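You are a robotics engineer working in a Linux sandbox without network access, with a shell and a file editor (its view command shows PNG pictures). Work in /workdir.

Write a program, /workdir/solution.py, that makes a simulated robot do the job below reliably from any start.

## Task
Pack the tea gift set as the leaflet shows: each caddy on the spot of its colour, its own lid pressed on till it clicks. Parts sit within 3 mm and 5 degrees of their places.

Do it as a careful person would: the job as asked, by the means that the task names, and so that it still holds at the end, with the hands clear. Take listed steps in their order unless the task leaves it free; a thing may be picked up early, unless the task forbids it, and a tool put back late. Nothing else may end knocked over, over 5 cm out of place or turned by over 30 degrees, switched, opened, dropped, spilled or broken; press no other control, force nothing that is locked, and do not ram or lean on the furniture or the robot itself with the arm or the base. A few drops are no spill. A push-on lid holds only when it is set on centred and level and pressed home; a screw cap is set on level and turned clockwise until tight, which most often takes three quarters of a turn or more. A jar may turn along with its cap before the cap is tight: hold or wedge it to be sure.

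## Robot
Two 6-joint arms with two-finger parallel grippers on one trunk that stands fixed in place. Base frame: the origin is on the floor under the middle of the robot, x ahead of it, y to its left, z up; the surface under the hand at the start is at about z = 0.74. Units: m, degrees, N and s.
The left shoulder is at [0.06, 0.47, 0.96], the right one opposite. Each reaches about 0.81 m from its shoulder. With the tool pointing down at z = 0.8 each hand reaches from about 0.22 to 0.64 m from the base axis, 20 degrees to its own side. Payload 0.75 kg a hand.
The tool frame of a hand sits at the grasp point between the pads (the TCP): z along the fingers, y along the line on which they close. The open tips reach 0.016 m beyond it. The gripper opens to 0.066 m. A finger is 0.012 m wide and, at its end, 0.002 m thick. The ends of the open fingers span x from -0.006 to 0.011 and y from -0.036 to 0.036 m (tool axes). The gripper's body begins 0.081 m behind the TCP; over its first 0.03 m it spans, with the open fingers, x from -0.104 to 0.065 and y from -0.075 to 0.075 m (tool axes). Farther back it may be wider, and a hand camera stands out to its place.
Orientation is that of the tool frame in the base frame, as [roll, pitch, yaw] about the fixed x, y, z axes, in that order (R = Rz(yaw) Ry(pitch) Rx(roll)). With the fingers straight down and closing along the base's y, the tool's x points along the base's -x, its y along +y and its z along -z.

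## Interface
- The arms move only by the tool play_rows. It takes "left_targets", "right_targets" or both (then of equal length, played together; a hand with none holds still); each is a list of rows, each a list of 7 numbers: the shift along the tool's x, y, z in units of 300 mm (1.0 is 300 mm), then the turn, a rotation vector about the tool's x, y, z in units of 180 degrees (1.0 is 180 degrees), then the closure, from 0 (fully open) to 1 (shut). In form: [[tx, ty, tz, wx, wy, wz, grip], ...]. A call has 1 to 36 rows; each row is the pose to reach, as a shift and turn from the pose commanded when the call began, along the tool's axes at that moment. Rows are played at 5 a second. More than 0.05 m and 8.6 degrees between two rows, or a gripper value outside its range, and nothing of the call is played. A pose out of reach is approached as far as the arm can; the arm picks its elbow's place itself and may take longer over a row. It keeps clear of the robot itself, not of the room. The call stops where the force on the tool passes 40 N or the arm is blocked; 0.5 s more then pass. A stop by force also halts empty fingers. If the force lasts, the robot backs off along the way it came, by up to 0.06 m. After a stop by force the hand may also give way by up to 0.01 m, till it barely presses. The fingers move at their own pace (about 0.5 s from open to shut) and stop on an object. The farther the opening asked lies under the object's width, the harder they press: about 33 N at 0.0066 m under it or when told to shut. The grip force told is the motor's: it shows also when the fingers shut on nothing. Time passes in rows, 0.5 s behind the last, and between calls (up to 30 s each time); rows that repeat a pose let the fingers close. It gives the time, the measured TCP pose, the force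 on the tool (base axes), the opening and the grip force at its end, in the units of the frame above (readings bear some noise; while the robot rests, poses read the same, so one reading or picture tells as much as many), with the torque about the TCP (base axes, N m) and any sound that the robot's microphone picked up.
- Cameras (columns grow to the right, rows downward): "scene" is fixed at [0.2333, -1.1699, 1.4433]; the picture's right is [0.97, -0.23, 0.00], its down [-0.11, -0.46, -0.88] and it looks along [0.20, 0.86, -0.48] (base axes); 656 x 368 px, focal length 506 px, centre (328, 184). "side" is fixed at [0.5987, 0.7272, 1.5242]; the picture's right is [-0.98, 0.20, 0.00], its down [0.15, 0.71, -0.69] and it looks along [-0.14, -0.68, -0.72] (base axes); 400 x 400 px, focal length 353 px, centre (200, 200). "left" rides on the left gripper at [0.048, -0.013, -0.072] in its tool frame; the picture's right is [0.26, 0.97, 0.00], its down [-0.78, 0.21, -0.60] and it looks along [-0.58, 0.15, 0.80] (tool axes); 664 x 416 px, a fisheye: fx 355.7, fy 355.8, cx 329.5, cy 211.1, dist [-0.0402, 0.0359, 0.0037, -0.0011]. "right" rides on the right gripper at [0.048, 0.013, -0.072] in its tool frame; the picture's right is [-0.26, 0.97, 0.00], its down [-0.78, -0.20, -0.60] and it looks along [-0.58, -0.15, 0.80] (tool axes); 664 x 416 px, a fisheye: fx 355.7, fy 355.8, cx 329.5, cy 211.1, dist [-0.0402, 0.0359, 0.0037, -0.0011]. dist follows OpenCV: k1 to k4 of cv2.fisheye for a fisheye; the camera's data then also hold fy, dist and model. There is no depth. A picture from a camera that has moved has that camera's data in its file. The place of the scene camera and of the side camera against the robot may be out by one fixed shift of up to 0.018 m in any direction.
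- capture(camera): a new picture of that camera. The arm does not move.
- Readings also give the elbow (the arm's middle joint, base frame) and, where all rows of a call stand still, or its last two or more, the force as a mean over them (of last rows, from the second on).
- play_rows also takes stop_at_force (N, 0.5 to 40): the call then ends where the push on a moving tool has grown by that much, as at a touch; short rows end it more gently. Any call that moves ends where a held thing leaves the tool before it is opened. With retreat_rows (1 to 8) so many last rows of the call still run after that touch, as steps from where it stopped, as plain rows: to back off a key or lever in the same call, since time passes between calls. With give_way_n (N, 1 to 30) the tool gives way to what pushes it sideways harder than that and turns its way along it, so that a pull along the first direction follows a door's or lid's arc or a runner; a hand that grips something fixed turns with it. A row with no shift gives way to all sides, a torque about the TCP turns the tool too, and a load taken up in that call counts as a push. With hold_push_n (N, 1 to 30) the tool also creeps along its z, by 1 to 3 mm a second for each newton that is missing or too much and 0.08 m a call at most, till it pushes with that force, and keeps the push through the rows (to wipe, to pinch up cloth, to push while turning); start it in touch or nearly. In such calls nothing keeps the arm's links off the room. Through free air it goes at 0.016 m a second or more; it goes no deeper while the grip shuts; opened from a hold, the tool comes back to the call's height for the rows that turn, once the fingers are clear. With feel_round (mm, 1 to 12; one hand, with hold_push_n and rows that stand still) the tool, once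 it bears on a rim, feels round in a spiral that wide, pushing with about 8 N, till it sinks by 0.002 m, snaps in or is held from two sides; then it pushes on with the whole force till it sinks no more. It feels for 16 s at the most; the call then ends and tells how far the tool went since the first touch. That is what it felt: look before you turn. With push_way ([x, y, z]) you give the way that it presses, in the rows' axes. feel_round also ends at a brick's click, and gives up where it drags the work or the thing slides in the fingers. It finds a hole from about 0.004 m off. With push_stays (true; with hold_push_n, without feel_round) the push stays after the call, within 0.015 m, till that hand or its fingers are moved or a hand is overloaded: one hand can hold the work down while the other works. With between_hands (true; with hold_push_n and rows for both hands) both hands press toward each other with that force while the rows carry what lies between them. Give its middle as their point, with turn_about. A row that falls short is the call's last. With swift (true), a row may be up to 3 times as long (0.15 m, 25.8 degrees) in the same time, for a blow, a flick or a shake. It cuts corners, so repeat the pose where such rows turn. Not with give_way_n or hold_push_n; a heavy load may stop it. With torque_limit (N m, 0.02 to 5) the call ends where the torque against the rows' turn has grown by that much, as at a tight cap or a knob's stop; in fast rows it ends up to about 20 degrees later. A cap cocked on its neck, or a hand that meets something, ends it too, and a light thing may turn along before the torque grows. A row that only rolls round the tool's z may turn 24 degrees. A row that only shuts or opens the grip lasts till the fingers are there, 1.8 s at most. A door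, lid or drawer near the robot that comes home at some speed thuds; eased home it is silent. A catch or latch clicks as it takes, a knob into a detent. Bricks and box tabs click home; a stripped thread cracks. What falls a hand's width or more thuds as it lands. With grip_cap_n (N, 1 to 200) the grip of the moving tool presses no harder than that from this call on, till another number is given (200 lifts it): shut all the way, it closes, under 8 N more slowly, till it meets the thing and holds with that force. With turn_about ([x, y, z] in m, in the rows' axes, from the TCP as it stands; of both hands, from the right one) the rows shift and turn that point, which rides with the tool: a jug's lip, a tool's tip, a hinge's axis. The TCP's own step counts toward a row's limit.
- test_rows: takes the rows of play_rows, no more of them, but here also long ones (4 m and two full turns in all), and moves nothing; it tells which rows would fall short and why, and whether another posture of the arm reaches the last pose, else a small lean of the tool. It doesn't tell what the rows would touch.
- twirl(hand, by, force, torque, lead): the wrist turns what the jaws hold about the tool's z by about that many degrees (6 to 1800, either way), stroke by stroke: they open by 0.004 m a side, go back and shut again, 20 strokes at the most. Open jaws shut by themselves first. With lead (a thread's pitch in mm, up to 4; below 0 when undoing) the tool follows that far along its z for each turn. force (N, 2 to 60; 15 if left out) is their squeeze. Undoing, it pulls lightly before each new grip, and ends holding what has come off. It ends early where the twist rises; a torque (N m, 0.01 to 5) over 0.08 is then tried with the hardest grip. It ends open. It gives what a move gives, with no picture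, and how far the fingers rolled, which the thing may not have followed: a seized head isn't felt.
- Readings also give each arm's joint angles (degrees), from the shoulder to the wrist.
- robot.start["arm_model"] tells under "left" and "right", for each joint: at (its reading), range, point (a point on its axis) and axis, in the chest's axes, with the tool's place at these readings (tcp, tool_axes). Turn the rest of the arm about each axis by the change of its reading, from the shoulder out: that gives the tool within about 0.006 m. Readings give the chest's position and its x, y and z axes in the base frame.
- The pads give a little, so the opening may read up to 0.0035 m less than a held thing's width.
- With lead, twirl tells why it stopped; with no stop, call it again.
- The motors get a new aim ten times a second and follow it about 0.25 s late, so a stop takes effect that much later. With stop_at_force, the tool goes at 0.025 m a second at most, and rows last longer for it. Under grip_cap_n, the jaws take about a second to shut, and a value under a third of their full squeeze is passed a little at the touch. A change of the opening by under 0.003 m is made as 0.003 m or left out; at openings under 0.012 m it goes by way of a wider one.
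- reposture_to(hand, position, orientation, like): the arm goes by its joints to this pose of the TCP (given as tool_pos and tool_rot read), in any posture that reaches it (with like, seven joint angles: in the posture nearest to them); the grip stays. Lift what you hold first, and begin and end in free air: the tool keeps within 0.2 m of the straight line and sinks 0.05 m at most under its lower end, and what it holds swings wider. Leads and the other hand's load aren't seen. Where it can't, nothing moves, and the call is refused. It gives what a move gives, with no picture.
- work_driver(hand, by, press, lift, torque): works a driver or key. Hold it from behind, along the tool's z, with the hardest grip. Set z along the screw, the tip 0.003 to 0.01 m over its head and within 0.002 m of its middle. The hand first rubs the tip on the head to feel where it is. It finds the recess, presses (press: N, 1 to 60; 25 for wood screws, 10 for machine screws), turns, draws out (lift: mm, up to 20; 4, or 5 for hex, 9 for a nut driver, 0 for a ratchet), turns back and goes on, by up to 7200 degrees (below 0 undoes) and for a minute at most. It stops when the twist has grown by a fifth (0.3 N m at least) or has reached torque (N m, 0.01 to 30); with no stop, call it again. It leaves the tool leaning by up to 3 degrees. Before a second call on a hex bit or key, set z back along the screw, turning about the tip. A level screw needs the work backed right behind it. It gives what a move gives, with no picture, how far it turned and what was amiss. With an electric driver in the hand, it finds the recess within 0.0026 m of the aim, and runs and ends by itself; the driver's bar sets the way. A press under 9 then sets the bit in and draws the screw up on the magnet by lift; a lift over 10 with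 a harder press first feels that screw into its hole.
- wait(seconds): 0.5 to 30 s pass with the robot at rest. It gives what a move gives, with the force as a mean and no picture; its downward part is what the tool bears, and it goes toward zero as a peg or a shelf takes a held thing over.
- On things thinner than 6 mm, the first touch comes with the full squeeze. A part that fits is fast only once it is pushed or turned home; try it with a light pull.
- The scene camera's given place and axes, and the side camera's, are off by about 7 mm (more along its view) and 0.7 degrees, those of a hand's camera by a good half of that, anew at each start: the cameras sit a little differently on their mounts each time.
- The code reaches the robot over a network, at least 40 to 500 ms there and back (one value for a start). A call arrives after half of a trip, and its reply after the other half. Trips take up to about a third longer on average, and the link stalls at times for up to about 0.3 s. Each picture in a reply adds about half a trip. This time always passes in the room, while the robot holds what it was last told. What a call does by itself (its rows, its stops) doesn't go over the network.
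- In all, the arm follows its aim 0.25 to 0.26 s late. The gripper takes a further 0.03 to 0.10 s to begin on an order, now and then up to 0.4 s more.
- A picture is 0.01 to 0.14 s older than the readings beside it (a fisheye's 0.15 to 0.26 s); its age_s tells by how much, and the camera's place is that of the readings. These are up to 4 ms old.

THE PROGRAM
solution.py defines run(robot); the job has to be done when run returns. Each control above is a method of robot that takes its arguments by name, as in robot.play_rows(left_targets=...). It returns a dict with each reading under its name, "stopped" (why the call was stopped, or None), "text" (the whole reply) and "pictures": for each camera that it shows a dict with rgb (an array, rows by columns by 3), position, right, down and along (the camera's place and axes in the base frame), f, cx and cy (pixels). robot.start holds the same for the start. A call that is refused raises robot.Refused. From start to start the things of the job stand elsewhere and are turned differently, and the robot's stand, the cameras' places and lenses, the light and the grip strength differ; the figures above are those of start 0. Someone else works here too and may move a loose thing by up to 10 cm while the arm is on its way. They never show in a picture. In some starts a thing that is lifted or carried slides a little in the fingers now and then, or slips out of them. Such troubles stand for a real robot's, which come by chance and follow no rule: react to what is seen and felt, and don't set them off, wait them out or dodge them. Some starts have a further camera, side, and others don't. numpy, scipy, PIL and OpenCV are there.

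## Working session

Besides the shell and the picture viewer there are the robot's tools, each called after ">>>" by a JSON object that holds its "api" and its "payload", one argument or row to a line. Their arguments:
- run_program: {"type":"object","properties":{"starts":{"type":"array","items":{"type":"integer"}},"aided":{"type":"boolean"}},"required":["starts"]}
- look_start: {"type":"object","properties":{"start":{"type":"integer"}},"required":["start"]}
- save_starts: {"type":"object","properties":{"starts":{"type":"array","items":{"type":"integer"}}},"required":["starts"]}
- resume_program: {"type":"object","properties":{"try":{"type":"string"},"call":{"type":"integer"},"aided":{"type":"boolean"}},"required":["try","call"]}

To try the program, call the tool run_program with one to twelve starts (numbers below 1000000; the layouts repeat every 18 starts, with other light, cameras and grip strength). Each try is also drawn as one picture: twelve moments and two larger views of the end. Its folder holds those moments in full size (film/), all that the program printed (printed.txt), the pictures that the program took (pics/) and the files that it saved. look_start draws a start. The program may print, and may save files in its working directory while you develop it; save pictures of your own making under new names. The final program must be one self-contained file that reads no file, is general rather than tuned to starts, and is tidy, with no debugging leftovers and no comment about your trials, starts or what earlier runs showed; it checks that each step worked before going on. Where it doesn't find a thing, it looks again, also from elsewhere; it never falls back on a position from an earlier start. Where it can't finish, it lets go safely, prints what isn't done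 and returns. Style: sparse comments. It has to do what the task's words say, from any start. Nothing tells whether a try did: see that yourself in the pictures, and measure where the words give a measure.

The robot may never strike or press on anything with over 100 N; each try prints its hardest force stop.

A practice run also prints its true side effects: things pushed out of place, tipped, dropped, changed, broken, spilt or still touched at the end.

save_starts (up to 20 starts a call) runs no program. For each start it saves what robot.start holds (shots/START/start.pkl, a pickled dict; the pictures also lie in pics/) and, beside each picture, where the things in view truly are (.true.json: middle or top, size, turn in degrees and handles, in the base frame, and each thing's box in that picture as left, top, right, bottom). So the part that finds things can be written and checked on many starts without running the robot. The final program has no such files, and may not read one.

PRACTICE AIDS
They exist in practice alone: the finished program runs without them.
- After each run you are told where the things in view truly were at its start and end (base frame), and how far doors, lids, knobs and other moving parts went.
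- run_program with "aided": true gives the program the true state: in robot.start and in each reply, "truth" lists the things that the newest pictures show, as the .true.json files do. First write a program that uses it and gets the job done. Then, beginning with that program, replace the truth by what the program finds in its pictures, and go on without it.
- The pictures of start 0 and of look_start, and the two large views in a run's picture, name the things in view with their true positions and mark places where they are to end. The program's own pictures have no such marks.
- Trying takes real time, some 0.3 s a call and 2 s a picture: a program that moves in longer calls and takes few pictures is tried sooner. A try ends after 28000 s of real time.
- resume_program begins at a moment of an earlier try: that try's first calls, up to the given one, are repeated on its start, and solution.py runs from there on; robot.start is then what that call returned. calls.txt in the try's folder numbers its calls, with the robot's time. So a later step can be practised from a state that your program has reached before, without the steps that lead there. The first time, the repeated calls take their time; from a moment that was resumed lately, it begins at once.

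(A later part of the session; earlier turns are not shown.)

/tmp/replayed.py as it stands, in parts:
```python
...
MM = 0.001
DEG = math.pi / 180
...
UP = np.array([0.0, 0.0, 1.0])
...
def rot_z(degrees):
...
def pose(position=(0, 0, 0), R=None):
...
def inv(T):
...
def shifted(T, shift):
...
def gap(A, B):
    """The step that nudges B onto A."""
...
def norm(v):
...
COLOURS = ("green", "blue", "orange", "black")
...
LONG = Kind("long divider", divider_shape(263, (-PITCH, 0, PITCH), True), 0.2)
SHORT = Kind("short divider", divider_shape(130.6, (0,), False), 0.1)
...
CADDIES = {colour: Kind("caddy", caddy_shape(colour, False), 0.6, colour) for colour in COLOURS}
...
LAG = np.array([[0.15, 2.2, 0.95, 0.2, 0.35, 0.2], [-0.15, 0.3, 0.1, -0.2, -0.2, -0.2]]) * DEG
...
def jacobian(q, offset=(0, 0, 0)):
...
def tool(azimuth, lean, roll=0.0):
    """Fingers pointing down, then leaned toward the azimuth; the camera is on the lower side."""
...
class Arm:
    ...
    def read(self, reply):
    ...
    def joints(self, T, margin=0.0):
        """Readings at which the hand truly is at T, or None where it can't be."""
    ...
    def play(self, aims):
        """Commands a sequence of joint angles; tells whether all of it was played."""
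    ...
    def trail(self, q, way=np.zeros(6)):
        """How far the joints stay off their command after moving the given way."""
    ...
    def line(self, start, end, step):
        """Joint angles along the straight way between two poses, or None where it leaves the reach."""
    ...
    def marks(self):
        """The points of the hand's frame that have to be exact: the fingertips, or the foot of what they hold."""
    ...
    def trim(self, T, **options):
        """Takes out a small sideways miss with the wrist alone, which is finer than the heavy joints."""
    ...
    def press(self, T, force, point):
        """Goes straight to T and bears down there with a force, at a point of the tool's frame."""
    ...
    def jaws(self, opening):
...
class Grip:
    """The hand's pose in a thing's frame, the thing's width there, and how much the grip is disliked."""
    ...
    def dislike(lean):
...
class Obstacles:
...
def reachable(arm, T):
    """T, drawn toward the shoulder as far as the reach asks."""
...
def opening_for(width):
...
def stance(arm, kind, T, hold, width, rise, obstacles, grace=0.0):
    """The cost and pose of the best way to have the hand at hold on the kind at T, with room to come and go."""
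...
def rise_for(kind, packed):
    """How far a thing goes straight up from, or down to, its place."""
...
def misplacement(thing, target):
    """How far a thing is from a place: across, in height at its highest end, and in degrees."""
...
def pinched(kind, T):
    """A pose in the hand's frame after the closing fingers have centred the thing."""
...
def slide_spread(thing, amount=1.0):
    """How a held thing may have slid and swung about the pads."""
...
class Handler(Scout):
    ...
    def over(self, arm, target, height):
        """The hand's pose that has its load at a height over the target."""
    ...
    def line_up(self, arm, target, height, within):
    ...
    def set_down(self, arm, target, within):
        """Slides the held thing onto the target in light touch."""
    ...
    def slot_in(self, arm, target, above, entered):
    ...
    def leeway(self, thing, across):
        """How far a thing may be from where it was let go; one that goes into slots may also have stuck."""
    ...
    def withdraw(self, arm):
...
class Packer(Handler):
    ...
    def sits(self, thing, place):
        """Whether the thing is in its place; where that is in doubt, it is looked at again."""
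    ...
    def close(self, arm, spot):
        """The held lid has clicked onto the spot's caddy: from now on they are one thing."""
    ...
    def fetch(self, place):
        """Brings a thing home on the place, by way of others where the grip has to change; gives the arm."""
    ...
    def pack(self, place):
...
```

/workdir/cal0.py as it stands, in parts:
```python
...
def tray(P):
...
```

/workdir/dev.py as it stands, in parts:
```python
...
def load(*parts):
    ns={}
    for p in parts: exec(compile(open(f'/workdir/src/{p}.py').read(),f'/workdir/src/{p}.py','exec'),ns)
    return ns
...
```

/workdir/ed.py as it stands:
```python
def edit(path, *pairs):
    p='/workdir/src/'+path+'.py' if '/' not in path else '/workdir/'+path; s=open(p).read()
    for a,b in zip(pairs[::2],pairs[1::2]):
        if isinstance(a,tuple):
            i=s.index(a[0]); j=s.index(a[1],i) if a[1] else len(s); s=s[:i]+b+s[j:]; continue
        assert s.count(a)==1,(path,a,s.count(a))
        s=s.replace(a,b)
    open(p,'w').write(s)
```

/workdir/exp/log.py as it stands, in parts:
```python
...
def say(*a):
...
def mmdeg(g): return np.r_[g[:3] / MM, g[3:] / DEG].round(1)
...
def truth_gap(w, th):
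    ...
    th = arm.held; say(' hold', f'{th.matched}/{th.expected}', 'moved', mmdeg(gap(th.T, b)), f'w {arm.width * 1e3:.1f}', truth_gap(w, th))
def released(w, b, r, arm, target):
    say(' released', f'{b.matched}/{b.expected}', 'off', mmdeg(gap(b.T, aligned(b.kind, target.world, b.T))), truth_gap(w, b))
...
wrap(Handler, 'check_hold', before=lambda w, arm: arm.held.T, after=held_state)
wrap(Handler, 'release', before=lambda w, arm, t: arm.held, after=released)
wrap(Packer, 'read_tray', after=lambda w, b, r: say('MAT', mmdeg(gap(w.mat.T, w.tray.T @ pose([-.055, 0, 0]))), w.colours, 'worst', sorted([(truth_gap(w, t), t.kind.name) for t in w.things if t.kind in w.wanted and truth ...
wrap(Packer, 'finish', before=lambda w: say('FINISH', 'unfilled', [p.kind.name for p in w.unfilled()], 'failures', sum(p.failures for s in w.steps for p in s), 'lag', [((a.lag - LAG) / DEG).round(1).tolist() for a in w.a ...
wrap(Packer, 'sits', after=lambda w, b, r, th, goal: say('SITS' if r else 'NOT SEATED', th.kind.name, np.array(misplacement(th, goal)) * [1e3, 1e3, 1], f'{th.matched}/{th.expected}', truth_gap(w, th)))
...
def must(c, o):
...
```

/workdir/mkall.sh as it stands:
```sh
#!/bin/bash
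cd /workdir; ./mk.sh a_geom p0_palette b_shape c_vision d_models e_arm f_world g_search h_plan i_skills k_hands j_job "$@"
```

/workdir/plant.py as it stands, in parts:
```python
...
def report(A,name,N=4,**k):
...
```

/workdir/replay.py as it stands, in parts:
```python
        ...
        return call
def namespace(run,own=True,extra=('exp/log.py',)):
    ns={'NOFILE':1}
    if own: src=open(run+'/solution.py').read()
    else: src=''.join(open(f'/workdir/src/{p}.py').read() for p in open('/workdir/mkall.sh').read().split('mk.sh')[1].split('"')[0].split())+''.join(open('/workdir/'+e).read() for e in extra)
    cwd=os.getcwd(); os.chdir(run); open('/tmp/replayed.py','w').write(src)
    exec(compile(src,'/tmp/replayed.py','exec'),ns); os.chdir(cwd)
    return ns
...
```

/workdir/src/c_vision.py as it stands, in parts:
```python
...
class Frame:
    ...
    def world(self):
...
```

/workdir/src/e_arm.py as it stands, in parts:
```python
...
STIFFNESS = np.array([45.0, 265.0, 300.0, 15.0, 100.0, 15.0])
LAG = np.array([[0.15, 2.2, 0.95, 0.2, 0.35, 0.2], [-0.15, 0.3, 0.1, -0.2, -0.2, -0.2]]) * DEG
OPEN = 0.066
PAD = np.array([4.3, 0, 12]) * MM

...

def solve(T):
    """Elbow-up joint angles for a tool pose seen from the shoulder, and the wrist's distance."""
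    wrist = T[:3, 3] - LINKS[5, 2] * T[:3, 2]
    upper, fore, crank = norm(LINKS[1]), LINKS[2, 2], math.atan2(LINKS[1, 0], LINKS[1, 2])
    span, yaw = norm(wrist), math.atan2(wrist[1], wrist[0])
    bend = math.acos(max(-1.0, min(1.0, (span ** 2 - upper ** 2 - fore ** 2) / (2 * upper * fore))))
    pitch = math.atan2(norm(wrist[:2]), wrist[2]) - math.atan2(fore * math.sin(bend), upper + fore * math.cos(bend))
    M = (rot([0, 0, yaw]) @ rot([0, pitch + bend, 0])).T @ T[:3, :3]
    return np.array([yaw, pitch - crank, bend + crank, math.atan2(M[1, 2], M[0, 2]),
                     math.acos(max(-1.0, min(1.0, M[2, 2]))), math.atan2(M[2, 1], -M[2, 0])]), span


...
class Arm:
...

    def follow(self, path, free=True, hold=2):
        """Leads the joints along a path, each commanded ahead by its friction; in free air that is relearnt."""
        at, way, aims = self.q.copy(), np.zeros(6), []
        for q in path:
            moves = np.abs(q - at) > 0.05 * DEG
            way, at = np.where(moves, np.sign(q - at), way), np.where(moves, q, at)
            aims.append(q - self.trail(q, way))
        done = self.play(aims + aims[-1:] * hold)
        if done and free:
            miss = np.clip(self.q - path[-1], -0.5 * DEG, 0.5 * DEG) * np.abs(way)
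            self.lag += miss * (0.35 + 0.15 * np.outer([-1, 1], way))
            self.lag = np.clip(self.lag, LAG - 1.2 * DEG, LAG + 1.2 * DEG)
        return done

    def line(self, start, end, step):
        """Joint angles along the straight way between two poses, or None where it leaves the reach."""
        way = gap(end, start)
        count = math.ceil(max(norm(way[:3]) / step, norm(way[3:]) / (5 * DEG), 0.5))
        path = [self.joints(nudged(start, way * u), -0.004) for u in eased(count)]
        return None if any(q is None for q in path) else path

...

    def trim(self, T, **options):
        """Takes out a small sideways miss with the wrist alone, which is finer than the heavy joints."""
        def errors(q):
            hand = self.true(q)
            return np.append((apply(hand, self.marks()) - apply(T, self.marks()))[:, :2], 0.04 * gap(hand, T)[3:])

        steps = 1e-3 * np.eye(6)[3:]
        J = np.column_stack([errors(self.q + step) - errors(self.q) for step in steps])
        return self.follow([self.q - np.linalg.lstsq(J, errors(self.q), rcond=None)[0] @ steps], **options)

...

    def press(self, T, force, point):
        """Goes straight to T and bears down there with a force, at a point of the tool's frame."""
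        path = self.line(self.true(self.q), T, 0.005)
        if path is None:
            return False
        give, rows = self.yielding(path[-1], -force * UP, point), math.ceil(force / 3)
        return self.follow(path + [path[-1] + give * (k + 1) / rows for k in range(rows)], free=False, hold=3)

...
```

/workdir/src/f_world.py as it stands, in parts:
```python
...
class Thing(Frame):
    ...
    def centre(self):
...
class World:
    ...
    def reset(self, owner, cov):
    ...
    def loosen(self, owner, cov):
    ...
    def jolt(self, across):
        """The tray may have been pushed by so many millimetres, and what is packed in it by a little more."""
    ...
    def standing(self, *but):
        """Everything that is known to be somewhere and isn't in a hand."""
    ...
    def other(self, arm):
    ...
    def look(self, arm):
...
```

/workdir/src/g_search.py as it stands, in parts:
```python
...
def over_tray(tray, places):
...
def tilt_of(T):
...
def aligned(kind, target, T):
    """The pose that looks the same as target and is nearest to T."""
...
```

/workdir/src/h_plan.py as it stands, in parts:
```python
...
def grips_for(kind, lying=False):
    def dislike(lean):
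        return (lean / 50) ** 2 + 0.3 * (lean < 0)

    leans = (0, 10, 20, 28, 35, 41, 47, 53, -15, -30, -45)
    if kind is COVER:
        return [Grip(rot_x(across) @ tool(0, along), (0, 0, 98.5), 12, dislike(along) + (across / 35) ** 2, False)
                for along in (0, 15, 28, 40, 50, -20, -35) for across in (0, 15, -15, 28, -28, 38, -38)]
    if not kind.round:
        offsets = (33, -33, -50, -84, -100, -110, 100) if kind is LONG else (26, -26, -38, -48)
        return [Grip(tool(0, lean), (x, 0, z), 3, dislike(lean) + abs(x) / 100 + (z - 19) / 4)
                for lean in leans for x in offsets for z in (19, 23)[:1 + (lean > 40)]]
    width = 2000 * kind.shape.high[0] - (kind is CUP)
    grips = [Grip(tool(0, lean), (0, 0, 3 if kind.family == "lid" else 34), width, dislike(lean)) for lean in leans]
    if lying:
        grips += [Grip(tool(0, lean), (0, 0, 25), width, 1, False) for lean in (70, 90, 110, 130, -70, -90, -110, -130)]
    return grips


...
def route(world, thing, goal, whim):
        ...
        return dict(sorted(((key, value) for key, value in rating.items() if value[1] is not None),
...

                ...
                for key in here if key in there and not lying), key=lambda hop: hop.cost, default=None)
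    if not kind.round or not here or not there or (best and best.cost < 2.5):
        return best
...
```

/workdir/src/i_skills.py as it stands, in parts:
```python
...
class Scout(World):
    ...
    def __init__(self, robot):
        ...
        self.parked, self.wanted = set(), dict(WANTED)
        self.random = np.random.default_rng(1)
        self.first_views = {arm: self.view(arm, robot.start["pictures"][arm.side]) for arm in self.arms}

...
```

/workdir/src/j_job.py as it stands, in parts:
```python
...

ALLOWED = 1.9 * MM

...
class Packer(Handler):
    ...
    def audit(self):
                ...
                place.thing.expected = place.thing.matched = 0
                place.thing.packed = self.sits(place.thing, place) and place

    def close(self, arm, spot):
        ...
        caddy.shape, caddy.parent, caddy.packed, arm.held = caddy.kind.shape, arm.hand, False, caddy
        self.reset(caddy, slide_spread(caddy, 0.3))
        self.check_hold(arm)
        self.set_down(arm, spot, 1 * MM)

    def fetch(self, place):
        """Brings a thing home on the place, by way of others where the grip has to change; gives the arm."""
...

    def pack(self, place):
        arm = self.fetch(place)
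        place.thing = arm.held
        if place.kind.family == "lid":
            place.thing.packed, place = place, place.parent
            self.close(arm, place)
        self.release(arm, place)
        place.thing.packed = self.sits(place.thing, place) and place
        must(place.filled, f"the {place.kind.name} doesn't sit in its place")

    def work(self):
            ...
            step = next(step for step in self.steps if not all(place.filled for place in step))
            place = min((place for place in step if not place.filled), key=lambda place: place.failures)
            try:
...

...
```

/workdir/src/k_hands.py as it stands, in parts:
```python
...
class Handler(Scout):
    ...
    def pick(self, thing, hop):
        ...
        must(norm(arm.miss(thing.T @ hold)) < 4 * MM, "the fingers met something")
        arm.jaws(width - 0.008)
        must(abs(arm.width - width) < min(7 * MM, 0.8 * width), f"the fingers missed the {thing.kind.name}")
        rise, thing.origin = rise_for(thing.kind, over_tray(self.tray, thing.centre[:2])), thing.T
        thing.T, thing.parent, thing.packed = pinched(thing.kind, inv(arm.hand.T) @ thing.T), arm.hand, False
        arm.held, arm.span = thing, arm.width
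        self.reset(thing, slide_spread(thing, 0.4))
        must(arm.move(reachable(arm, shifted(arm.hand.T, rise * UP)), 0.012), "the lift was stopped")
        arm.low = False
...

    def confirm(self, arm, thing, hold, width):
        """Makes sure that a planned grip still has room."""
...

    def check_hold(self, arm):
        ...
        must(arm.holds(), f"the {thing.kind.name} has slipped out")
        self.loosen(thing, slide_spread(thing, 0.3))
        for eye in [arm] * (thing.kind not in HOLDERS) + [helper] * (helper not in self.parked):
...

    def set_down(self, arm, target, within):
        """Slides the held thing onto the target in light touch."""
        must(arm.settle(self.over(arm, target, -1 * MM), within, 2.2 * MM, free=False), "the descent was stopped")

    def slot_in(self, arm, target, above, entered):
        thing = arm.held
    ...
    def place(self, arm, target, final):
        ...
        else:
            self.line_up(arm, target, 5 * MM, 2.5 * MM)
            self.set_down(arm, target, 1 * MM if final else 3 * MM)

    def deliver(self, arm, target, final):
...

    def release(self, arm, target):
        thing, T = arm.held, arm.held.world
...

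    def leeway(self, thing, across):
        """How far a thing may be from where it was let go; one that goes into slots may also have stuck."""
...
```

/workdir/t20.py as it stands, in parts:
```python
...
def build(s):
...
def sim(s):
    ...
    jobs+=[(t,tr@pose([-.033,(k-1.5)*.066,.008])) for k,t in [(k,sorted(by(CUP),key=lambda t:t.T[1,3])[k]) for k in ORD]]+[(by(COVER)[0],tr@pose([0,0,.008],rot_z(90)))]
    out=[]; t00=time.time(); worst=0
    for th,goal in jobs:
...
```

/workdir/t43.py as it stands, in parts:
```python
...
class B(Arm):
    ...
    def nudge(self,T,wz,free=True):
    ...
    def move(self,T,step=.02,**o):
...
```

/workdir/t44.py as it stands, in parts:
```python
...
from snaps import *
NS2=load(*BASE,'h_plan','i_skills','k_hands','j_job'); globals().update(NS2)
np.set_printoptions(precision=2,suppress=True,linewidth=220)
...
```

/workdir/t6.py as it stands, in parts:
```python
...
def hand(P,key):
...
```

```bash
cd /workdir && export OMP_NUM_THREADS=1 && cat > t47.py <<'E'
"""which grips exist for a round thing when all of its neighbours are in"""
from t20 import *
def test(s):
    w=build(s); tr=w.tray.T; by=lambda k:[t for t in w.things if t.kind is k]
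    by(LONG)[0].T=tr@pose([0,0,.008],rot_z(90))
    for t,k in zip(by(SHORT),(-1,0,1)): t.T=tr@pose([0,k*.066,.008])
    for k,c in enumerate(COLOURS): by(CADDIES[c])[0].T=tr@pose([.033,(1.5-k)*.066,.008])
    for c in COLOURS:
        th=by(CADDIES[c])[0]; ob=Obstacles(w.standing(th)); out=[]
        for arm in w.arms:
            for z in (34,38,41):
                for lean in (20,28,35,41,47,53,58,64):
                    g=Grip(tool(0,lean),(0,0,z),47.6,0); c0,H=stance(arm,th.kind,th.T,g.T,g.width,.042,ob)
                    if H is not None: out.append((round(c0+(lean/50)**2,1),arm.side[0],z,lean))
        print(s,c,len(out),sorted(out)[:7])
for s in (0,3,7,17): test(s)
E
python t47.py
```

```text
0 green 21 [(np.float64(0.2), 'l', 34, 20), (np.float64(0.2), 'l', 38, 20), (np.float64(0.2), 'l', 41, 20), (np.float64(0.3), 'l', 34, 28), (np.float64(0.3), 'l', 38, 28), (np.float64(0.3), 'l', 41, 28), (np.float64(0.5), 'l', 34, 35)]
0 blue 23 [(np.float64(0.5), 'l', 38, 35), (np.float64(0.5), 'l', 41, 35), (np.float64(0.7), 'l', 41, 41), (np.float64(0.7), 'r', 41, 35), (np.float64(0.7), 'r', 41, 41), (np.float64(0.8), 'l', 38, 41), (np.float64(0.8), 'r', 38, 35)]
0 orange 19 [(np.float64(0.3), 'r', 38, 28), (np.float64(0.3), 'r', 41, 28), (np.float64(0.5), 'r', 38, 35), (np.float64(0.5), 'r', 41, 35), (np.float64(0.8), 'r', 34, 28), (np.float64(0.8), 'r', 38, 41), (np.float64(0.8), 'r', 41, 41)]
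0 black 24 [(np.float64(0.2), 'r', 34, 20), (np.float64(0.2), 'r', 38, 20), (np.float64(0.2), 'r', 41, 20), (np.float64(0.3), 'r', 34, 28), (np.float64(0.3), 'r', 38, 28), (np.float64(0.3), 'r', 41, 28), (np.float64(0.5), 'r', 34, 35)]
3 green 21 [(np.float64(0.5), 'l', 34, 28), (np.float64(0.5), 'l', 34, 35), (np.float64(0.5), 'l', 38, 28), (np.float64(0.5), 'l', 38, 35), (np.float64(0.5), 'l', 41, 28), (np.float64(0.5), 'l', 41, 35), (np.float64(0.7), 'l', 34, 41)]
3 blue 2 [(np.float64(1.2), 'l', 41, 47), (np.float64(1.4), 'l', 41, 41)]
3 orange 14 [(np.float64(0.7), 'r', 41, 35), (np.float64(0.7), 'r', 41, 41), (np.float64(0.8), 'r', 38, 41), (np.float64(1.0), 'r', 38, 47), (np.float64(1.0), 'r', 41, 47), (np.float64(1.3), 'r', 38, 35), (np.float64(1.3), 'r', 41, 53)]
3 black 21 [(np.float64(0.3), 'r', 34, 28), (np.float64(0.3), 'r', 38, 28), (np.float64(0.3), 'r', 41, 28), (np.float64(0.5), 'r', 34, 35), (np.float64(0.5), 'r', 38, 35), (np.float64(0.5), 'r', 41, 35), (np.float64(0.7), 'r', 38, 41)]
7 green 7 [(np.float64(1.2), 'r', 41, 47), (np.float64(1.3), 'r', 41, 41), (np.float64(1.7), 'l', 38, 53), (np.float64(1.7), 'l', 41, 53), (np.float64(2.0), 'l', 41, 58), (np.float64(2.1), 'l', 38, 58), (np.float64(2.9), 'l', 34, 58)]
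7 blue 18 [(np.float64(0.4), 'r', 41, 28), (np.float64(0.5), 'r', 38, 28), (np.float64(0.5), 'r', 38, 35), (np.float64(0.5), 'r', 41, 35), (np.float64(0.8), 'r', 38, 41), (np.float64(0.8), 'r', 41, 41), (np.float64(0.9), 'r', 34, 28)]
7 orange 21 [(np.float64(0.2), 'r', 34, 20), (np.float64(0.2), 'r', 38, 20), (np.float64(0.2), 'r', 41, 20), (np.float64(0.3), 'r', 41, 28), (np.float64(0.4), 'r', 38, 28), (np.float64(0.6), 'r', 38, 35), (np.float64(0.6), 'r', 41, 35)]
7 black 24 [(np.float64(0.2), 'r', 34, 20), (np.float64(0.2), 'r', 38, 20), (np.float64(0.2), 'r', 41, 20), (np.float64(0.3), 'r', 38, 28), (np.float64(0.3), 'r', 41, 28), (np.float64(0.4), 'r', 34, 28), (np.float64(0.5), 'r', 38, 35)]
17 green 23 [(np.float64(0.3), 'l', 34, 28), (np.float64(0.3), 'l', 38, 28), (np.float64(0.3), 'l', 41, 28), (np.float64(0.4), 'l', 38, 20), (np.float64(0.5), 'l', 34, 35), (np.float64(0.5), 'l', 38, 35), (np.float64(0.5), 'l', 41, 35)]
17 blue 15 [(np.float64(0.6), 'l', 38, 35), (np.float64(0.6), 'l', 41, 35), (np.float64(0.7), 'l', 41, 41), (np.float64(0.8), 'l', 38, 41), (np.float64(1.0), 'l', 38, 47), (np.float64(1.0), 'l', 41, 47), (np.float64(1.1), 'l', 34, 35)]
17 orange 0 []
17 black 18 [(np.float64(0.5), 'r', 34, 35), (np.float64(0.5), 'r', 38, 35), (np.float64(0.5), 'r', 41, 35), (np.float64(0.7), 'r', 34, 41), (np.float64(0.7), 'r', 38, 41), (np.float64(0.7), 'r', 41, 41), (np.float64(1.0), 'r', 38, 47)]
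```

```bash
cd /workdir && grep -h -o "FINISH.*failures [0-9]*\|tray moved.*" runs/019*/dev.txt runs/02*/dev.txt | paste - - | cut -c1-200; grep -c "doesn't go in" runs/019*/dev.txt runs/02*/dev.txt | paste -s; sed -n '1,/PICK .* caddy/p' runs/021_start53/dev.txt | cut -c1-150 | sed -n 3,75p
```

```text
FINISH unfilled [] failures 2	FINISH unfilled [] failures 2
FINISH unfilled [] failures 2	FINISH unfilled [] failures 2
tray moved [ 0.7  0.5  0.   0.  -0.  -0.1]	FINISH unfilled [] failures 0
tray moved [ 0.2  0.9  0.   0.  -0.   0. ]	FINISH unfilled ['long divider', 'short divider', 'short divider', 'short divider', 'green caddy', 'blue caddy', 'orange caddy', 'black caddy', 'green lid', 
tray moved [ 0.4  0.3  0.  -0.  -0.  -0.1]	FINISH unfilled [] failures 0
tray moved [ 0.6  1.1  0.   0.  -0.  -0. ]	FINISH unfilled ['long divider', 'short divider', 'short divider', 'short divider', 'green caddy', 'blue caddy', 'orange caddy', 'black caddy', 'green lid', 
tray moved [ 0.7 25.6  0.   0.  -0.  -0. ]	FINISH unfilled [] failures 0
tray moved [-0.1  0.6  0.   0.  -0.   0.1]	FINISH unfilled [] failures 2
tray moved [-0.8 -0.2  0.   0.  -0.  -0.1]	FINISH unfilled [] failures 0
tray moved [ 0.   0.1  0.   0.  -0.  -0. ]	FINISH unfilled ['blue caddy', 'green lid', 'blue lid', 'orange lid', 'black lid', 'cup', 'cup', 'cup', 'cup', 'cover'] failures 9
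tray moved [ 0.9 -0.4  0.   0.  -0.   0. ]	FINISH unfilled ['orange caddy', 'green lid', 'blue lid', 'orange lid', 'black lid', 'cup', 'cup', 'cup', 'cup', 'cover'] failures 9
tray moved [ 2.5 -0.6  0.   0.  -0.   0.5]	FINISH unfilled [] failures 1
tray moved [-0.4 -0.5  0.   0.  -0.  -0.1]	
runs/019_start28/dev.txt:0	runs/019_start33/dev.txt:1	runs/019_start36/dev.txt:1	runs/020_start37/dev.txt:0	runs/020_start43/dev.txt:0	runs/020_start45/dev.txt:0	runs/021_start38/dev.txt:1	runs/021_start39/dev.txt:0	runs/021_start40/dev.txt:0	runs/021_start41/dev.txt:0	runs/021_start42/dev.txt:0	runs/021_start44/dev.txt:0	runs/021_start47/dev.txt:0	runs/021_start48/dev.txt:0	runs/021_start49/dev.txt:1	runs/021_start52/dev.txt:0	runs/021_start53/dev.txt:2	runs/021_start63/dev.txt:0
[66 180s] MAT [-0.4 -0.1 -0.  -0.   0.   0. ] ['green', 'blue', 'orange', 'black'] worst [('est-true [-0.5  1.6 -0.5] tilt 86.9/87', 'cup'), ('est-tru
[66 180s] PICK long divider right lean 41 x -115 cost 2.6 final at [ 535. -171.  765.] q [ 53.  32. 114. -80.  32. 125.]
[68 194s]  vantage right long divider True [ 546. -246.  873.]
[69 194s]  watch 192/193 moved [ 0.   0.2  0.1 -0.  -0.   0.1] est-true [-0.1 -0.1 -0.2] tilt 0.1/0
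[71 202s]  watch 119/119 moved [-0.  -0.1  0.   0.  -0.  -0. ] est-true [-0.1 -0.2 -0.2] tilt 0.1/0
[73 205s]  watch 91/93 moved [-0.1 -0.3  0.  -0.  -0.  -0.1] est-true [-0.2 -0.5 -0.2] tilt 0.1/0
[75 208s]   settle 2 [ 0.5 -0.5] [-0.3 -0.3 -0.4]
[76 209s]   jaws -5 -> 2.1 23.3 [ 0.3 -0.4  0.2 -0.2 -0.2 -0. ]
[77 211s]  hold 91/93 moved [0. 0. 0. 0. 0. 0.] w 2.1 est-true [-0.8 -2.1 -0.8] tilt 0.8/0
[80 227s]  vantage left long divider True [494.  22. 916.]
[81 227s]  hold 180/187 moved [-0.   0.3  0.3 -0.1  0.4 -0.1] w 2.1 est-true [-0.2  0.2 -0.7] tilt 0.7/1
[88 238s]   settle 7 [ 1.2 -2.6] [-0.3  0.2  0. ]
[89 238s]  hold 185/193 moved [ 0.1  0.3 -0.2 -0.1 -0.1 -0.1] w 2.1 est-true [-0.3 -0.3  0.3] tilt 0.3/1
[91 242s]   settle 2 [ 0.7 -0.4] [0.1 0.3 0. ]
[92 242s]  hold 175/192 moved [-0.   0.2 -0.2 -0.1 -0.  -0. ] w 2.1 est-true [ 0.3 -0.2 -0.4] tilt 0.3/1
[94 245s]  hold 185/192 moved [-0.4  0.3 -0.3 -0.1 -0.3 -0.1] w 2.1 est-true [-0.3 -0.6 -0.5] tilt 1.1/1
[94 245s] TROUBLE the long divider doesn't go in
[98 262s]  vantage left long divider True [474.  44. 892.]
[99 262s]  hold 180/193 moved [ 1.6  0.3  1.3 -0.2 -0.2 -0. ] w 2.1 est-true [ 0.3 -0.3 -0.3] tilt 0.3/0
[100 264s]   settle 1 [0.8 0.8] [-0.1 -0.2  0. ]
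[101 264s]  hold 155/173 moved [-2.  -0.1 -1.5 -0.  -0.4  0. ] w 2.1 est-true [-0.3 -0.3  0.1] tilt 0.4/0
[103 268s]  hold 182/187 moved [-1.9 -0.  -1.5  0.  -1.1 -0. ] w 2.1 est-true [ 0.2  0.1 -0.5] tilt 1.8/2
[103 268s] TROUBLE the long divider doesn't go in
[107 285s]  vantage left long divider True [497.  39. 931.]
[108 285s]  hold 173/189 moved [-0.6 -0.1 -0.7  0.1 -0.3 -0. ] w 2.1 est-true [-0.6  0.1  0.4] tilt 0.2/0
[109 288s]   settle 1 [0.3 1.1] [ 0.1 -0.1 -0.1]
[110 288s]  hold 172/186 moved [ 0.2 -0.   0.2  0.   0.1  0. ] w 2.1 est-true [-0.8 -0.1  0.7] tilt 0.1/0
[112 291s]  hold 154/168 moved [ 0.2  0.1 -0.1 -0.   0.1 -0. ] w 2.1 est-true [-1.  -0.4  0.9] tilt 0.1/0
[113 295s]   press 3 [ 1.2  1.1 -0.3 -0.6 -0.9  0.5] F [5.09, 2.76, 11.13] q [ 27.  66.  40.  39.  60. -78.]
[114 295s]  hold 177/183 moved [-0.9 -0.1 -1.5  0.1 -0.8  0. ] w 2.1 est-true [-0.9 -0.7  0. ] tilt 1.0/1
[115 297s]   rest [ 0.1  0.3  1.6  0.   0.1 -0. ]
[116 299s]   jaws 20 -> 20.0 0.1 [ 0.2  0.5  1.   0.2 -0.1  0. ]
[119 301s]  released 189/194 off [0.3 0.2 0.2 0.1 0.1 0.1] est-true [-0.7 -0.9  0. ] tilt 0.1/0
[119 301s] SITS long divider [0.4 0.1 0.1] 189/194 est-true [-0.6 -0.9 -0.1] tilt 0.0/0
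[119 301s] PICK short divider right lean 28 x -40 cost 0.9 final at [459.  30. 765.] q [ 43.  52.  65.  27.  47. -61.]
[121 317s]  vantage right short divider True [395.  -4. 867.]
[122 317s]  watch 98/100 moved [ 0.1 -0.1  0.  -0.   0.   0. ] est-true [-1.2  0.3 -0.2] tilt 0.0/0
[124 324s]  watch 102/102 moved [-0.2 -0.   0.   0.   0.   0. ] est-true [-1.4  0.3 -0.1] tilt 0.1/0
[126 326s]  watch 89/92 moved [ 0.1  0.1 -0.  -0.   0.  -0. ] est-true [-1.3  0.4 -0.1] tilt 0.1/0
[127 329s]   settle 1 [ 0.9 -1. ] [0.  0.  0.2]
[128 330s]   jaws -5 -> 2.1 23.2 [ 0.8  0.6  0.4  0.1 -0.1 -0.2]
[129 332s]  hold 89/92 moved [0. 0. 0. 0. 0. 0.] w 2.1 est-true [-1.7 -0.  -0.8] tilt 0.4/1
[131 344s]  vantage left short divider True [597.  95. 875.]
[132 344s]  hold 89/91 moved [-0.2 -0.   0.1  0.  -0.  -0. ] w 2.1 est-true [-2.  -1.3 -0.5] tilt 0.4/0
[139 353s]   settle 7 [1.1 2.6] [-0.   0.2 -0.1]
[140 353s]  hold 91/94 moved [ 0.2 -0.1 -0.1  0.1  0.1  0. ] w 2.1 est-true [-1.4 -0.5 -0.6] tilt 0.3/0
[142 356s]  hold 102/104 moved [-0.6 -0.1 -0.3  0.1 -0.6  0. ] w 2.1 est-true [-1.3 -0.8  0.7] tilt 1.0/1
[143 359s]   press 3 [-0.5 -0.5 -0.1  0.2  0.4 -0.2] F [2.7, 2.87, 6.61] q [ 48.  64.  40. -24.  59.  58.]
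[144 359s]  hold 60/63 moved [-0.4  0.1 -0.4 -0.1 -0.4  0. ] w 2.1 est-true [-1.5 -0.7 -0.1] tilt 0.3/0
[145 361s]   rest [ 0.2  0.3  0.8  0.2 -0.1 -0.2]
[146 362s]   jaws 20 -> 20.0 0.2 [-0.7  0.3 -2.   0.  -0.   0.2]
[149 364s]  released 71/75 off [-0.4 -0.2  0.1 -0.  -0.  -0.1] est-true [-1.4 -1.1 -0. ] tilt 0.1/0
[149 364s] SITS short divider [0.5 0.1 0.1] 71/75 est-true [-1.5 -1.2 -0.1] tilt 0.0/0
[149 364s] PICK short divider left lean 35 x -29 cost 1.0 final at [419.  30. 765.] q [-40.  41.  91. -49.  35.  90.]
[151 379s]  vantage left short divider True [343.  53. 873.]
[152 379s]  watch 98/99 moved [ 0. -0.  0.  0.  0.  0.] est-true [-1.6 -0.  -0.2] tilt 0.0/0
[154 387s]  watch 90/90 moved [-0.1  0.   0.  -0.   0.1 -0.1] est-true [-1.8  0.  -0.1] tilt 0.1/0
[156 389s]  watch 74/76 moved [ 0.1  0.   0.  -0.  -0.  -0. ] est-true [-1.7  0.  -0.1] tilt 0.1/0
[160 394s]   settle 4 [1.1 0.2] [ 0.3 -0.2 -0. ]
[161 396s]   jaws -5 -> 2.1 22.9 [-0.4  0.2 -0.1  0.1  0.1 -0.2]
[162 397s]  hold 74/76 moved [0. 0. 0. 0. 0. 0.] w 2.1 est-true [-2.2 -0.4 -0.4] tilt 0.7/1
[164 411s]  vantage right short divider True [576. -86. 920.]
[165 411s]  hold 79/82 moved [ 3.1 -0.1  2.1  0.1  4.4  0. ] w 2.1 est-true [-0.8  0.6 -1.2] tilt 4.7/5
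[172 421s]   settle 7 [ 1.6 -2.5] [-0.  -0.1  0.1]
[173 421s]  hold 77/81 moved [ 0.1 -0.  -0.2  0.  -0.   0. ] w 2.1 est-true [-1.4 -0.2 -0.5] tilt 0.2/0
[180 430s]   settle 7 [1.8 3.5] [-0.1 -0.2 -0. ]
[181 430s]  hold 88/89 moved [ 0.   0.  -0.3 -0.  -0.  -0. ] w 2.1 est-true [-0.8  0.  -0.5] tilt 0.3/0
[188 440s]   settle 7 [1.  1.5] [ 0.3 -0.3 -0.3]
[189 440s]  hold 84/90 moved [-0.1 -0.  -0.1  0.   0.  -0. ] w 2.1 est-true [-1.1  0.  -0.5] tilt 0.4/0
[191 443s]  hold 70/72 moved [-0.1 -0.1 -0.1  0.1 -0.   0. ] w 2.1 est-true [-1.5 -0.3 -0.4] tilt 0.4/0
[192 447s]   press 3 [-0.1  0.4 -0.4 -0.5  0.2  0.1] F [5.08, -5.15, 8.07] q [-50.  63.  46.  39.  51. -68.]
[193 447s]  hold 60/62 moved [-0.1 -0.   0.2  0.  -0.3 -0. ] w 2.1 est-true [-1.6  0.9 -0.8] tilt 0.6/0
[194 449s]   rest [-0.1 -0.1  0.1 -0.1 -0.2  0. ]
```

```bash
cd /workdir && export OMP_NUM_THREADS=1 && python - <<'E'
from ed import edit
edit('e_arm',
'''LAG = np.array([[0.15, 2.2, 0.95, 0.2, 0.35, 0.2], [-0.15, 0.3, 0.1, -0.2, -0.2, -0.2]]) * DEG
''','''LAG = np.array([[0.12, 2.2, 0.92, 0.2, 0.25, 0.18], [-0.12, 0.33, 0.08, -0.2, -0.25, -0.18]]) * DEG
JITTER = np.array([0.05, 0.16, 0.1, 0.08, 0.12, 0.08]) * DEG
COMMAND_NOISE = np.array([0.6 * MM] * 3 + [0.1 * DEG] * 3)
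''',
'''OPEN = 0.066
''','''RANDOM = np.random.default_rng(1)
OPEN = 0.066
''',
'''def solve(T):''','''def scatter(q):
    """The covariance of where the joints come to rest for one and the same command."""
    back = np.linalg.pinv(jacobian(q), 1e-3) * COMMAND_NOISE
    return back @ back.T + np.diag(JITTER ** 2)


def solve(T):''',
('    def follow(self, path','    def line(self'),
'''    def relearn(self, aim, way):
        """Refines the friction of the joints that have just moved through free air."""
        moved = np.flatnonzero(way)
        miss, doubt = (self.q - aim - self.trail(self.q, way))[moved], np.diag(JITTER[moved] ** 2) / 2
        step = doubt @ np.linalg.solve(scatter(self.q)[np.ix_(moved, moved)] + doubt, np.clip(miss, -DEG, DEG))
        self.lag[:, moved] += step * (0.7 + 0.3 * np.outer([-1, 1], way[moved]))
        self.lag = np.clip(self.lag, LAG - 0.8 * DEG, LAG + 0.8 * DEG)

    def follow(self, path, free=True, hold=2):
        """Leads the joints along a path, each commanded ahead by its friction."""
        at, way, aims = self.q.copy(), np.zeros(6), []
        for q in path:
            moves = np.abs(q - at) > 0.05 * DEG
            way, at = np.where(moves, np.sign(q - at), way), np.where(moves, q, at)
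            aims.append(q - self.trail(q, way))
        done = self.play(aims + aims[-1:] * hold)
        if done and free:
            self.relearn(aims[-1], way)
        return done

''',
('    def trim(self','    def press(self'),
'''    def nudge(self, T, upward):
        """One short row, aimed so that friction and noise most likely leave the marks at T; upward weighs their height."""
        start, goal = self.q, self.joints(T, -0.004)
        if goal is None:
            return False
        weights = np.vstack([*(jacobian(goal, T[:3, :3] @ mark)[:3] * [[1], [1], [upward]] for mark in self.marks()),
                             0.04 * jacobian(goal)[3:]]) / MM
        noise = RANDOM.multivariate_normal(np.zeros(6), scatter(goal), 64)
        low, high = self.trail(goal, np.ones(6)), self.trail(goal, -np.ones(6))
        aim = goal - self.trail(goal, np.clip((goal - start) / (0.3 * DEG), -1, 1))
        width = np.abs(high - low) / 3 + 0.1 * DEG
        for _ in range(6):
            aims = aim + width * RANDOM.normal(size=(100, 6))
            pulls = aims[:, None] + np.vstack([noise, -noise])
            errors = np.square((np.clip(start, pulls + low, pulls + high) - goal) @ weights.T).sum(2)
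            best = aims[np.argsort((errors / (errors + 1.5)).mean(1))[:14]]
            aim, width = best.mean(0), 1.2 * best.std(0)
        done = self.play([aim] * 3)
        if done:
            self.relearn(aim, np.sign(self.q - start) * (np.abs(self.q - start) > 0.2 * DEG))
        return done

    def settle(self, T, across, up):
        """Goes straight to T and corrects what is left over, till the marks are within so much across and up."""
        for _ in range(12):
            miss, turn = self.miss(T), norm(gap(self.hand.T, T)[3:]) / DEG
            if miss[0] < across and abs(miss[1]) < up and turn < 1.5:
                break
            if not (self.nudge(T, min(1, across / up)) if norm(miss) < 8 * MM else self.move(T, 0.012)):
                return False
        return True

''')
edit('i_skills','''        self.random = np.random.default_rng(1)
''','')
import re
for p in ('i_skills','j_job','k_hands'):
    s=open(f'src/{p}.py').read().replace('self.random','RANDOM'); open(f'src/{p}.py','w').write(s)
E
python - <<'E'
from plant import *
import time
t=time.time(); report(Arm,'new'); print(time.time()-t); report(Arm,'tight',across=.6*MM,up=1.3*MM)
E
```

```text
new        q3 20-46 n=100 calls 3.1 [6.   9.02] xy [0.51 0.79 0.86] z [0.7  1.25 1.4 ] | descent xy [1.01 2.8  3.54] z [ 2.2 11.4]
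new        q3 46-60 n=64 calls 2.2 [4. 5.] xy [0.55 0.81 0.89] z [0.7  1.28 1.45] | descent xy [1.36 2.83 3.39] z [1.92 4.47]
new        q3 60-140 n=128 calls 2.0 [3.3  5.46] xy [0.51 0.79 0.85] z [0.6  1.13 1.43] | descent xy [1.03 2.92 3.53] z [1.07 2.53]
19.303772687911987
tight      q3 20-46 n=100 calls 4.7 [ 9. 12.] xy [0.38 0.57 0.89] z [0.55 1.14 1.87] | descent xy [1.05 2.58 3.35] z [ 2.93 10.92]
tight      q3 46-60 n=64 calls 4.0 [ 7.7  11.74] xy [0.4  0.57 0.59] z [0.62 1.08 1.24] | descent xy [1.03 2.79 3.56] z [1.58 4.55]
tight      q3 60-140 n=128 calls 3.0 [5. 8.] xy [0.37 0.54 0.59] z [0.51 1.11 1.25] | descent xy [1.27 2.85 3.66] z [1.2  3.26]
```

```bash
cd /workdir && export OMP_NUM_THREADS=1 && python - <<'E'
from ed import edit
edit('k_hands',
('        arm.jaws(width - 0.008)\n','        must(arm.move(reachable(arm, shifted(arm.hand.T, rise'),
'''        rise, thing.origin = rise_for(thing.kind, over_tray(self.tray, thing.centre[:2])), thing.T
        self.grasp(arm, thing, width)
''',
'''    def confirm(self''','''    def grasp(self, arm, thing, width):
        arm.jaws(width - 0.008)
        must(abs(arm.width - width) < min(7 * MM, 0.8 * width), f"the fingers missed the {thing.kind.name}")
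        thing.T, thing.parent, thing.packed = pinched(thing.kind, inv(arm.hand.T) @ thing.T), arm.hand, False
        arm.held, arm.span = thing, arm.width
        self.reset(thing, slide_spread(thing, 0.4))

    def confirm(self''',
'self.loosen(thing, slide_spread(thing, 0.3))','self.loosen(thing, slide_spread(thing, 0.15 if thing.kind.round else 0.3))',
('    def set_down(self','    def slot_in('),
'''    def set_down(self, arm, target, within):
        """Brings the held thing to a hair over the target: once it touches, the soft arm can't steer it."""
        must(arm.settle(self.over(arm, target, 1.5 * MM), within, 1.3 * MM), "the descent was stopped")

''',
'''            self.line_up(arm, target, 5 * MM, 2.5 * MM)
            self.set_down(arm, target, 1 * MM if final else 3 * MM)
''','''            self.line_up(arm, target, 6 * MM, 2.5 * MM)
            self.set_down(arm, target, 0.7 * MM if final else 3 * MM)
''',
('    def release(self','    def leeway('),
'''    def let_go(self, arm, target):
        thing, T = arm.held, arm.held.world
        arm.jaws(opening_for(arm.width + 2 * MM))
        thing.parent, arm.held = None, None
        thing.T = aligned(thing.kind, target.world, T)
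        thing.T[:2, 3] = T[:2, 3]
        self.reset(thing, self.leeway(thing, 1.5 if tilt_of(T) < 45 else 5))

    def release(self, arm, target, within=np.inf):
        """Lets go and draws back; a thing that has come to stand off the target is shifted first."""
        thing, width = arm.held, arm.width + 1 * MM
        self.let_go(arm, target)
        for _ in range(3 * (within < 1)):
            self.look(arm)
            if thing.share < 0.45 or misplacement(thing, target)[0] < within:
                break
            self.grasp(arm, thing, width)
            must(arm.move(shifted(arm.hand.T, 3 * MM * UP)), "the lift was stopped")
            self.set_down(arm, target, 0.6 * MM)
            self.let_go(arm, target)
            within += 0.2 * MM
        self.withdraw(arm)
        self.jolt(0.3)
        for eye in (arm, self.other(arm)):
            if eye not in self.parked:
                self.look(eye)

''')
edit('j_job','ALLOWED = 1.9 * MM','ALLOWED = 2.2 * MM',
('        self.reset(caddy, slide_spread(caddy, 0.3))\n','    def fetch('),'\n',
('    def pack(self','        place.thing.packed = self.sits(place.thing, place) and place\n        must('),
'''    def pack(self, place):
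        arm, kind = self.fetch(place), place.kind
        place.thing = arm.held
        if kind.family == "lid":
            place.thing.packed, place = place, place.parent
            self.close(arm, place)
        self.release(arm, place, 1.7 * MM if kind.family == "lid" else 1.2 * MM if kind.round else np.inf)
''',
'''place = min((place for place in step if not place.filled), key=lambda place: place.failures)''',
'''# The place farthest from both shoulders is hardest to reach past its neighbours, so it comes first.
            place = min((place for place in step if not place.filled),
                        key=lambda place: (place.failures // 3, abs(place.world[1, 3])))''')
edit('h_plan',
'''    grips = [Grip(tool(0, lean), (0, 0, 3 if kind.family == "lid" else 34), width, dislike(lean)) for lean in leans]
''','''    grips = [Grip(tool(0, lean), (0, 0, 3 if kind.family == "lid" else 34), width, dislike(lean)) for lean in leans]
    if kind.family == "caddy":
        grips += [Grip(tool(0, lean), (0, 0, 40), width, dislike(lean) + 0.7) for lean in (28, 35, 41, 47)]
''')
edit('./t20.py',"    out=[]; t00=","    jobs=[j for g in itertools.groupby(jobs,lambda j:j[0].kind.family) for j in sorted(g[1],key=lambda j:abs(j[1][1,3]))]\n    out=[]; t00=","'1203'","'0123'")
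edit('exp/log.py',
"def released(w, b, r, arm, target):","def released(w, b, r, arm, target, *a):",
"before=lambda w, arm, t: arm.held, after=released)","before=lambda w, arm, *a: arm.held, after=released)\nwrap(Handler, 'grasp', before=lambda w, arm, th, wd: sys._getframe(2).f_code.co_name == 'release' and say('ADJUST', th.kind.name, f'{th.matched}/{th.expected}', mmdeg(gap(th.T, aligned(th.kind, sys._getframe(2).f_locals['target'].world, th.T)))[:3], truth_gap(w, th)))",
"say('FINISH', 'unfilled'","say('FINISH', 'MB', __import__('resource').getrusage(0).ru_maxrss // 1024, 'unfilled'")
E
(python t20.py 0 1 2 3 4 5 6 7 8 > /tmp/a.txt &  python t20.py 9 10 11 12 13 14 15 16 17 > /tmp/b.txt; wait); cat /tmp/a.txt /tmp/b.txt | sed 's/div://g; s/cad://g; s/lid://g; s/cup://g'
```

```text
0 r20(0.8) r20(0.7) l20(0.5) r10(0.4) l28(0.6) l47(2.3) l20(0.2) l0(1.7)r20(0.2) l35(0.9) l47(1.3) l20(0.2) l20(0.2) l35(0.7) l10(0.2) l0(1.7)r10(0.2) cov:r31(0.7) [10s 0.9]
1 r10(0.5) r28(0.8) r10(0.4) r0(0.3) l28(0.5) l41(1.6) r47(1.5) r53(2.2) l28(0.4) l41(0.8) l0(1.8)r20(0.2) l35(2.1)l20(0.2) l28(0.3) r10(0.1) r10(0.1) cov:r21(0.4) [10s 0.8]
2 r20(0.8) r20(0.7) l20(0.5) r10(0.4) l28(0.6) l47(2.5) l20(0.2) r28(0.3) l35(0.6) l47(1.3) l20(0.2) l20(0.3) l35(0.7) l10(0.1) l10(1.7)r10(0.2) cov:r31(0.7) [10s 1.0]
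3 r28(1.6) r35(1.1) l28(0.8) r20(0.5) l41(0.9) l0(2.1)r35(0.6) l35(0.5) l0(1.8)r28(0.3) l41(0.9) l0(2.0)r35(0.5) l28(0.5) l28(0.5) l41(1.3) l130(3.5)l35(2.1)l20(0.2) r35(0.6) cov:r39(1.1) [13s 1.7]
4 r10(1.0) r20(0.7) l20(0.5) r10(0.4) l28(0.5) l47(2.3) l20(0.2) r20(0.2) l35(0.6) l47(1.5) l20(0.2) l20(0.2) l35(0.6) l10(0.1) r35(0.7) cov:r31(0.7) [9s 0.7]
5 r20(0.8) r20(0.7) l20(0.5) r10(0.4) l28(0.7) l47(2.4) l20(0.2) l0(1.7)r20(0.2) l35(0.7) r28(0.3) l20(0.2) l20(0.2) l35(0.7) l10(0.1) r28(0.3) cov:r31(0.7) [9s 0.7]
6 r0(0.4) r10(0.5) r0(0.3) r0(0.3) l35(0.8) l0(1.7)r20(0.2) r10(0.1) r20(0.2) l35(0.7) l0(1.7)r20(0.2) l0(1.5)r10(0.0) l28(0.3) r28(0.4) l28(1.9)r10(0.1) r10(0.1) cov:r15(0.3) [14s 1.1]
7 r20(0.6) r28(0.8) r10(0.5) r0(0.4) l28(2.5)r41(0.8) l10(1.9)r28(0.4) r20(0.2) r47(1.3) l53(1.5) l10(1.9)r28(0.4) l10(1.7)r20(0.2) r35(0.5) l20(1.8)r20(0.2) r20(0.2) l41(2.1)r10(0.1) cov:r21(0.4) [13s 0.9]
8 r20(0.8) r20(0.7) l20(0.5) r10(0.4) l35(0.6) l47(2.5) l20(0.2) l0(1.7)r20(0.2) l35(0.6) l47(1.1) l20(0.2) l20(0.2) l35(0.6) l10(0.1) r35(0.7) cov:r31(0.6) [7s 0.5]
9 r10(1.1) r20(0.7) l20(0.5) r10(0.4) l28(0.6) r28(0.3) l20(0.2) l0(1.7)r20(0.2) l35(0.8) l45(1.7) l20(0.2) l20(0.2) l35(0.7) l41(2.2)l10(0.1) l20(1.7)r10(0.1) cov:r31(0.7) [12s 0.9]
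10 r20(0.8) r20(0.7) l20(0.5) r10(0.4) r35(0.5) l47(2.3) l20(0.2) l0(1.7)r20(0.2) l35(0.6) l47(1.4) l20(0.2) l20(0.2) l35(0.7) l10(0.1) r47(1.7) cov:r31(0.8) [9s 0.8]
11 r0(0.4) r10(0.5) r0(0.3) r0(0.3) r28(0.4) l0(1.7)r20(0.2) l20(1.7)r10(0.1) l10(1.6)r0(0.1) l41(0.8) l0(1.7)r20(0.2) r47(1.2) l28(0.3) l41(1.2) r47(1.6) r10(0.1) cov:r15(0.2) [14s 1.1]
12 r20(0.8) r20(0.7) l20(0.5) r10(0.4) l28(0.6) l47(2.4) l20(0.2) l0(1.7)r20(0.2) l35(0.6) l47(1.4) l20(0.2) l20(0.2) r35(0.6) l10(0.1) r47(1.7) cov:r31(0.7) [10s 1.0]
13 r20(0.8) r20(0.7) l20(0.5) r10(0.4) l28(0.7) l0(1.8)r28(0.3) l20(0.2) l0(1.7)r20(0.2) l35(0.6) l47(1.1) l20(0.2) l20(0.2) l35(0.7) l20(0.2) r28(0.4) cov:r31(0.7) [11s 0.9]
14 r20(0.8) r20(0.7) l20(0.5) r10(0.4) l35(0.6) l47(2.4) l20(0.2) r35(0.5) l35(0.6) l47(1.3) l20(0.2) l20(0.3) l35(0.7) l10(0.1) l0(1.7)r10(0.2) cov:r31(0.6) [11s 1.0]
15 r20(0.8) r20(0.7) l20(0.5) r10(0.4) l35(0.6) r28(0.3) l20(0.2) l0(1.7)r20(0.2) l35(0.6) l47(1.1) l20(0.2) l20(0.2) l35(0.7) l41(2.2)l10(0.1) l10(1.7)r10(0.2) cov:r31(0.6) [10s 0.8]
16 r28(1.6) r35(1.1) l28(0.8) r20(0.5) l41(0.9) l0(2.0)r35(0.5) l35(0.5) l10(1.9)r28(0.3) l41(0.9) l0(2.0)r35(0.5) l28(0.5) l28(0.5) l41(1.2) l20(0.2) r28(0.5) cov:r39(1.1) [7s 0.6]
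17 r41(3.2) l35(1.0) r28(0.9) l20(0.5) l47(1.2) l35(0.6) l0(2.0)r35(0.5) l28(0.4) l47(1.2) l35(0.6) l28(0.4) l28(0.6) l20(0.2) r35(0.6) l35(2.1)l10(0.1) cov:r46(2.2) [7s 0.9]
```

```bash
cd /workdir && sed -i 's/(best and best.cost < 2.5)/(best and best.cost < 1.6)/' src/h_plan.py && ./mkall.sh exp/log.py && python -c "import solution" ; rm -f dev.txt
```

```text
2252 solution.py
```

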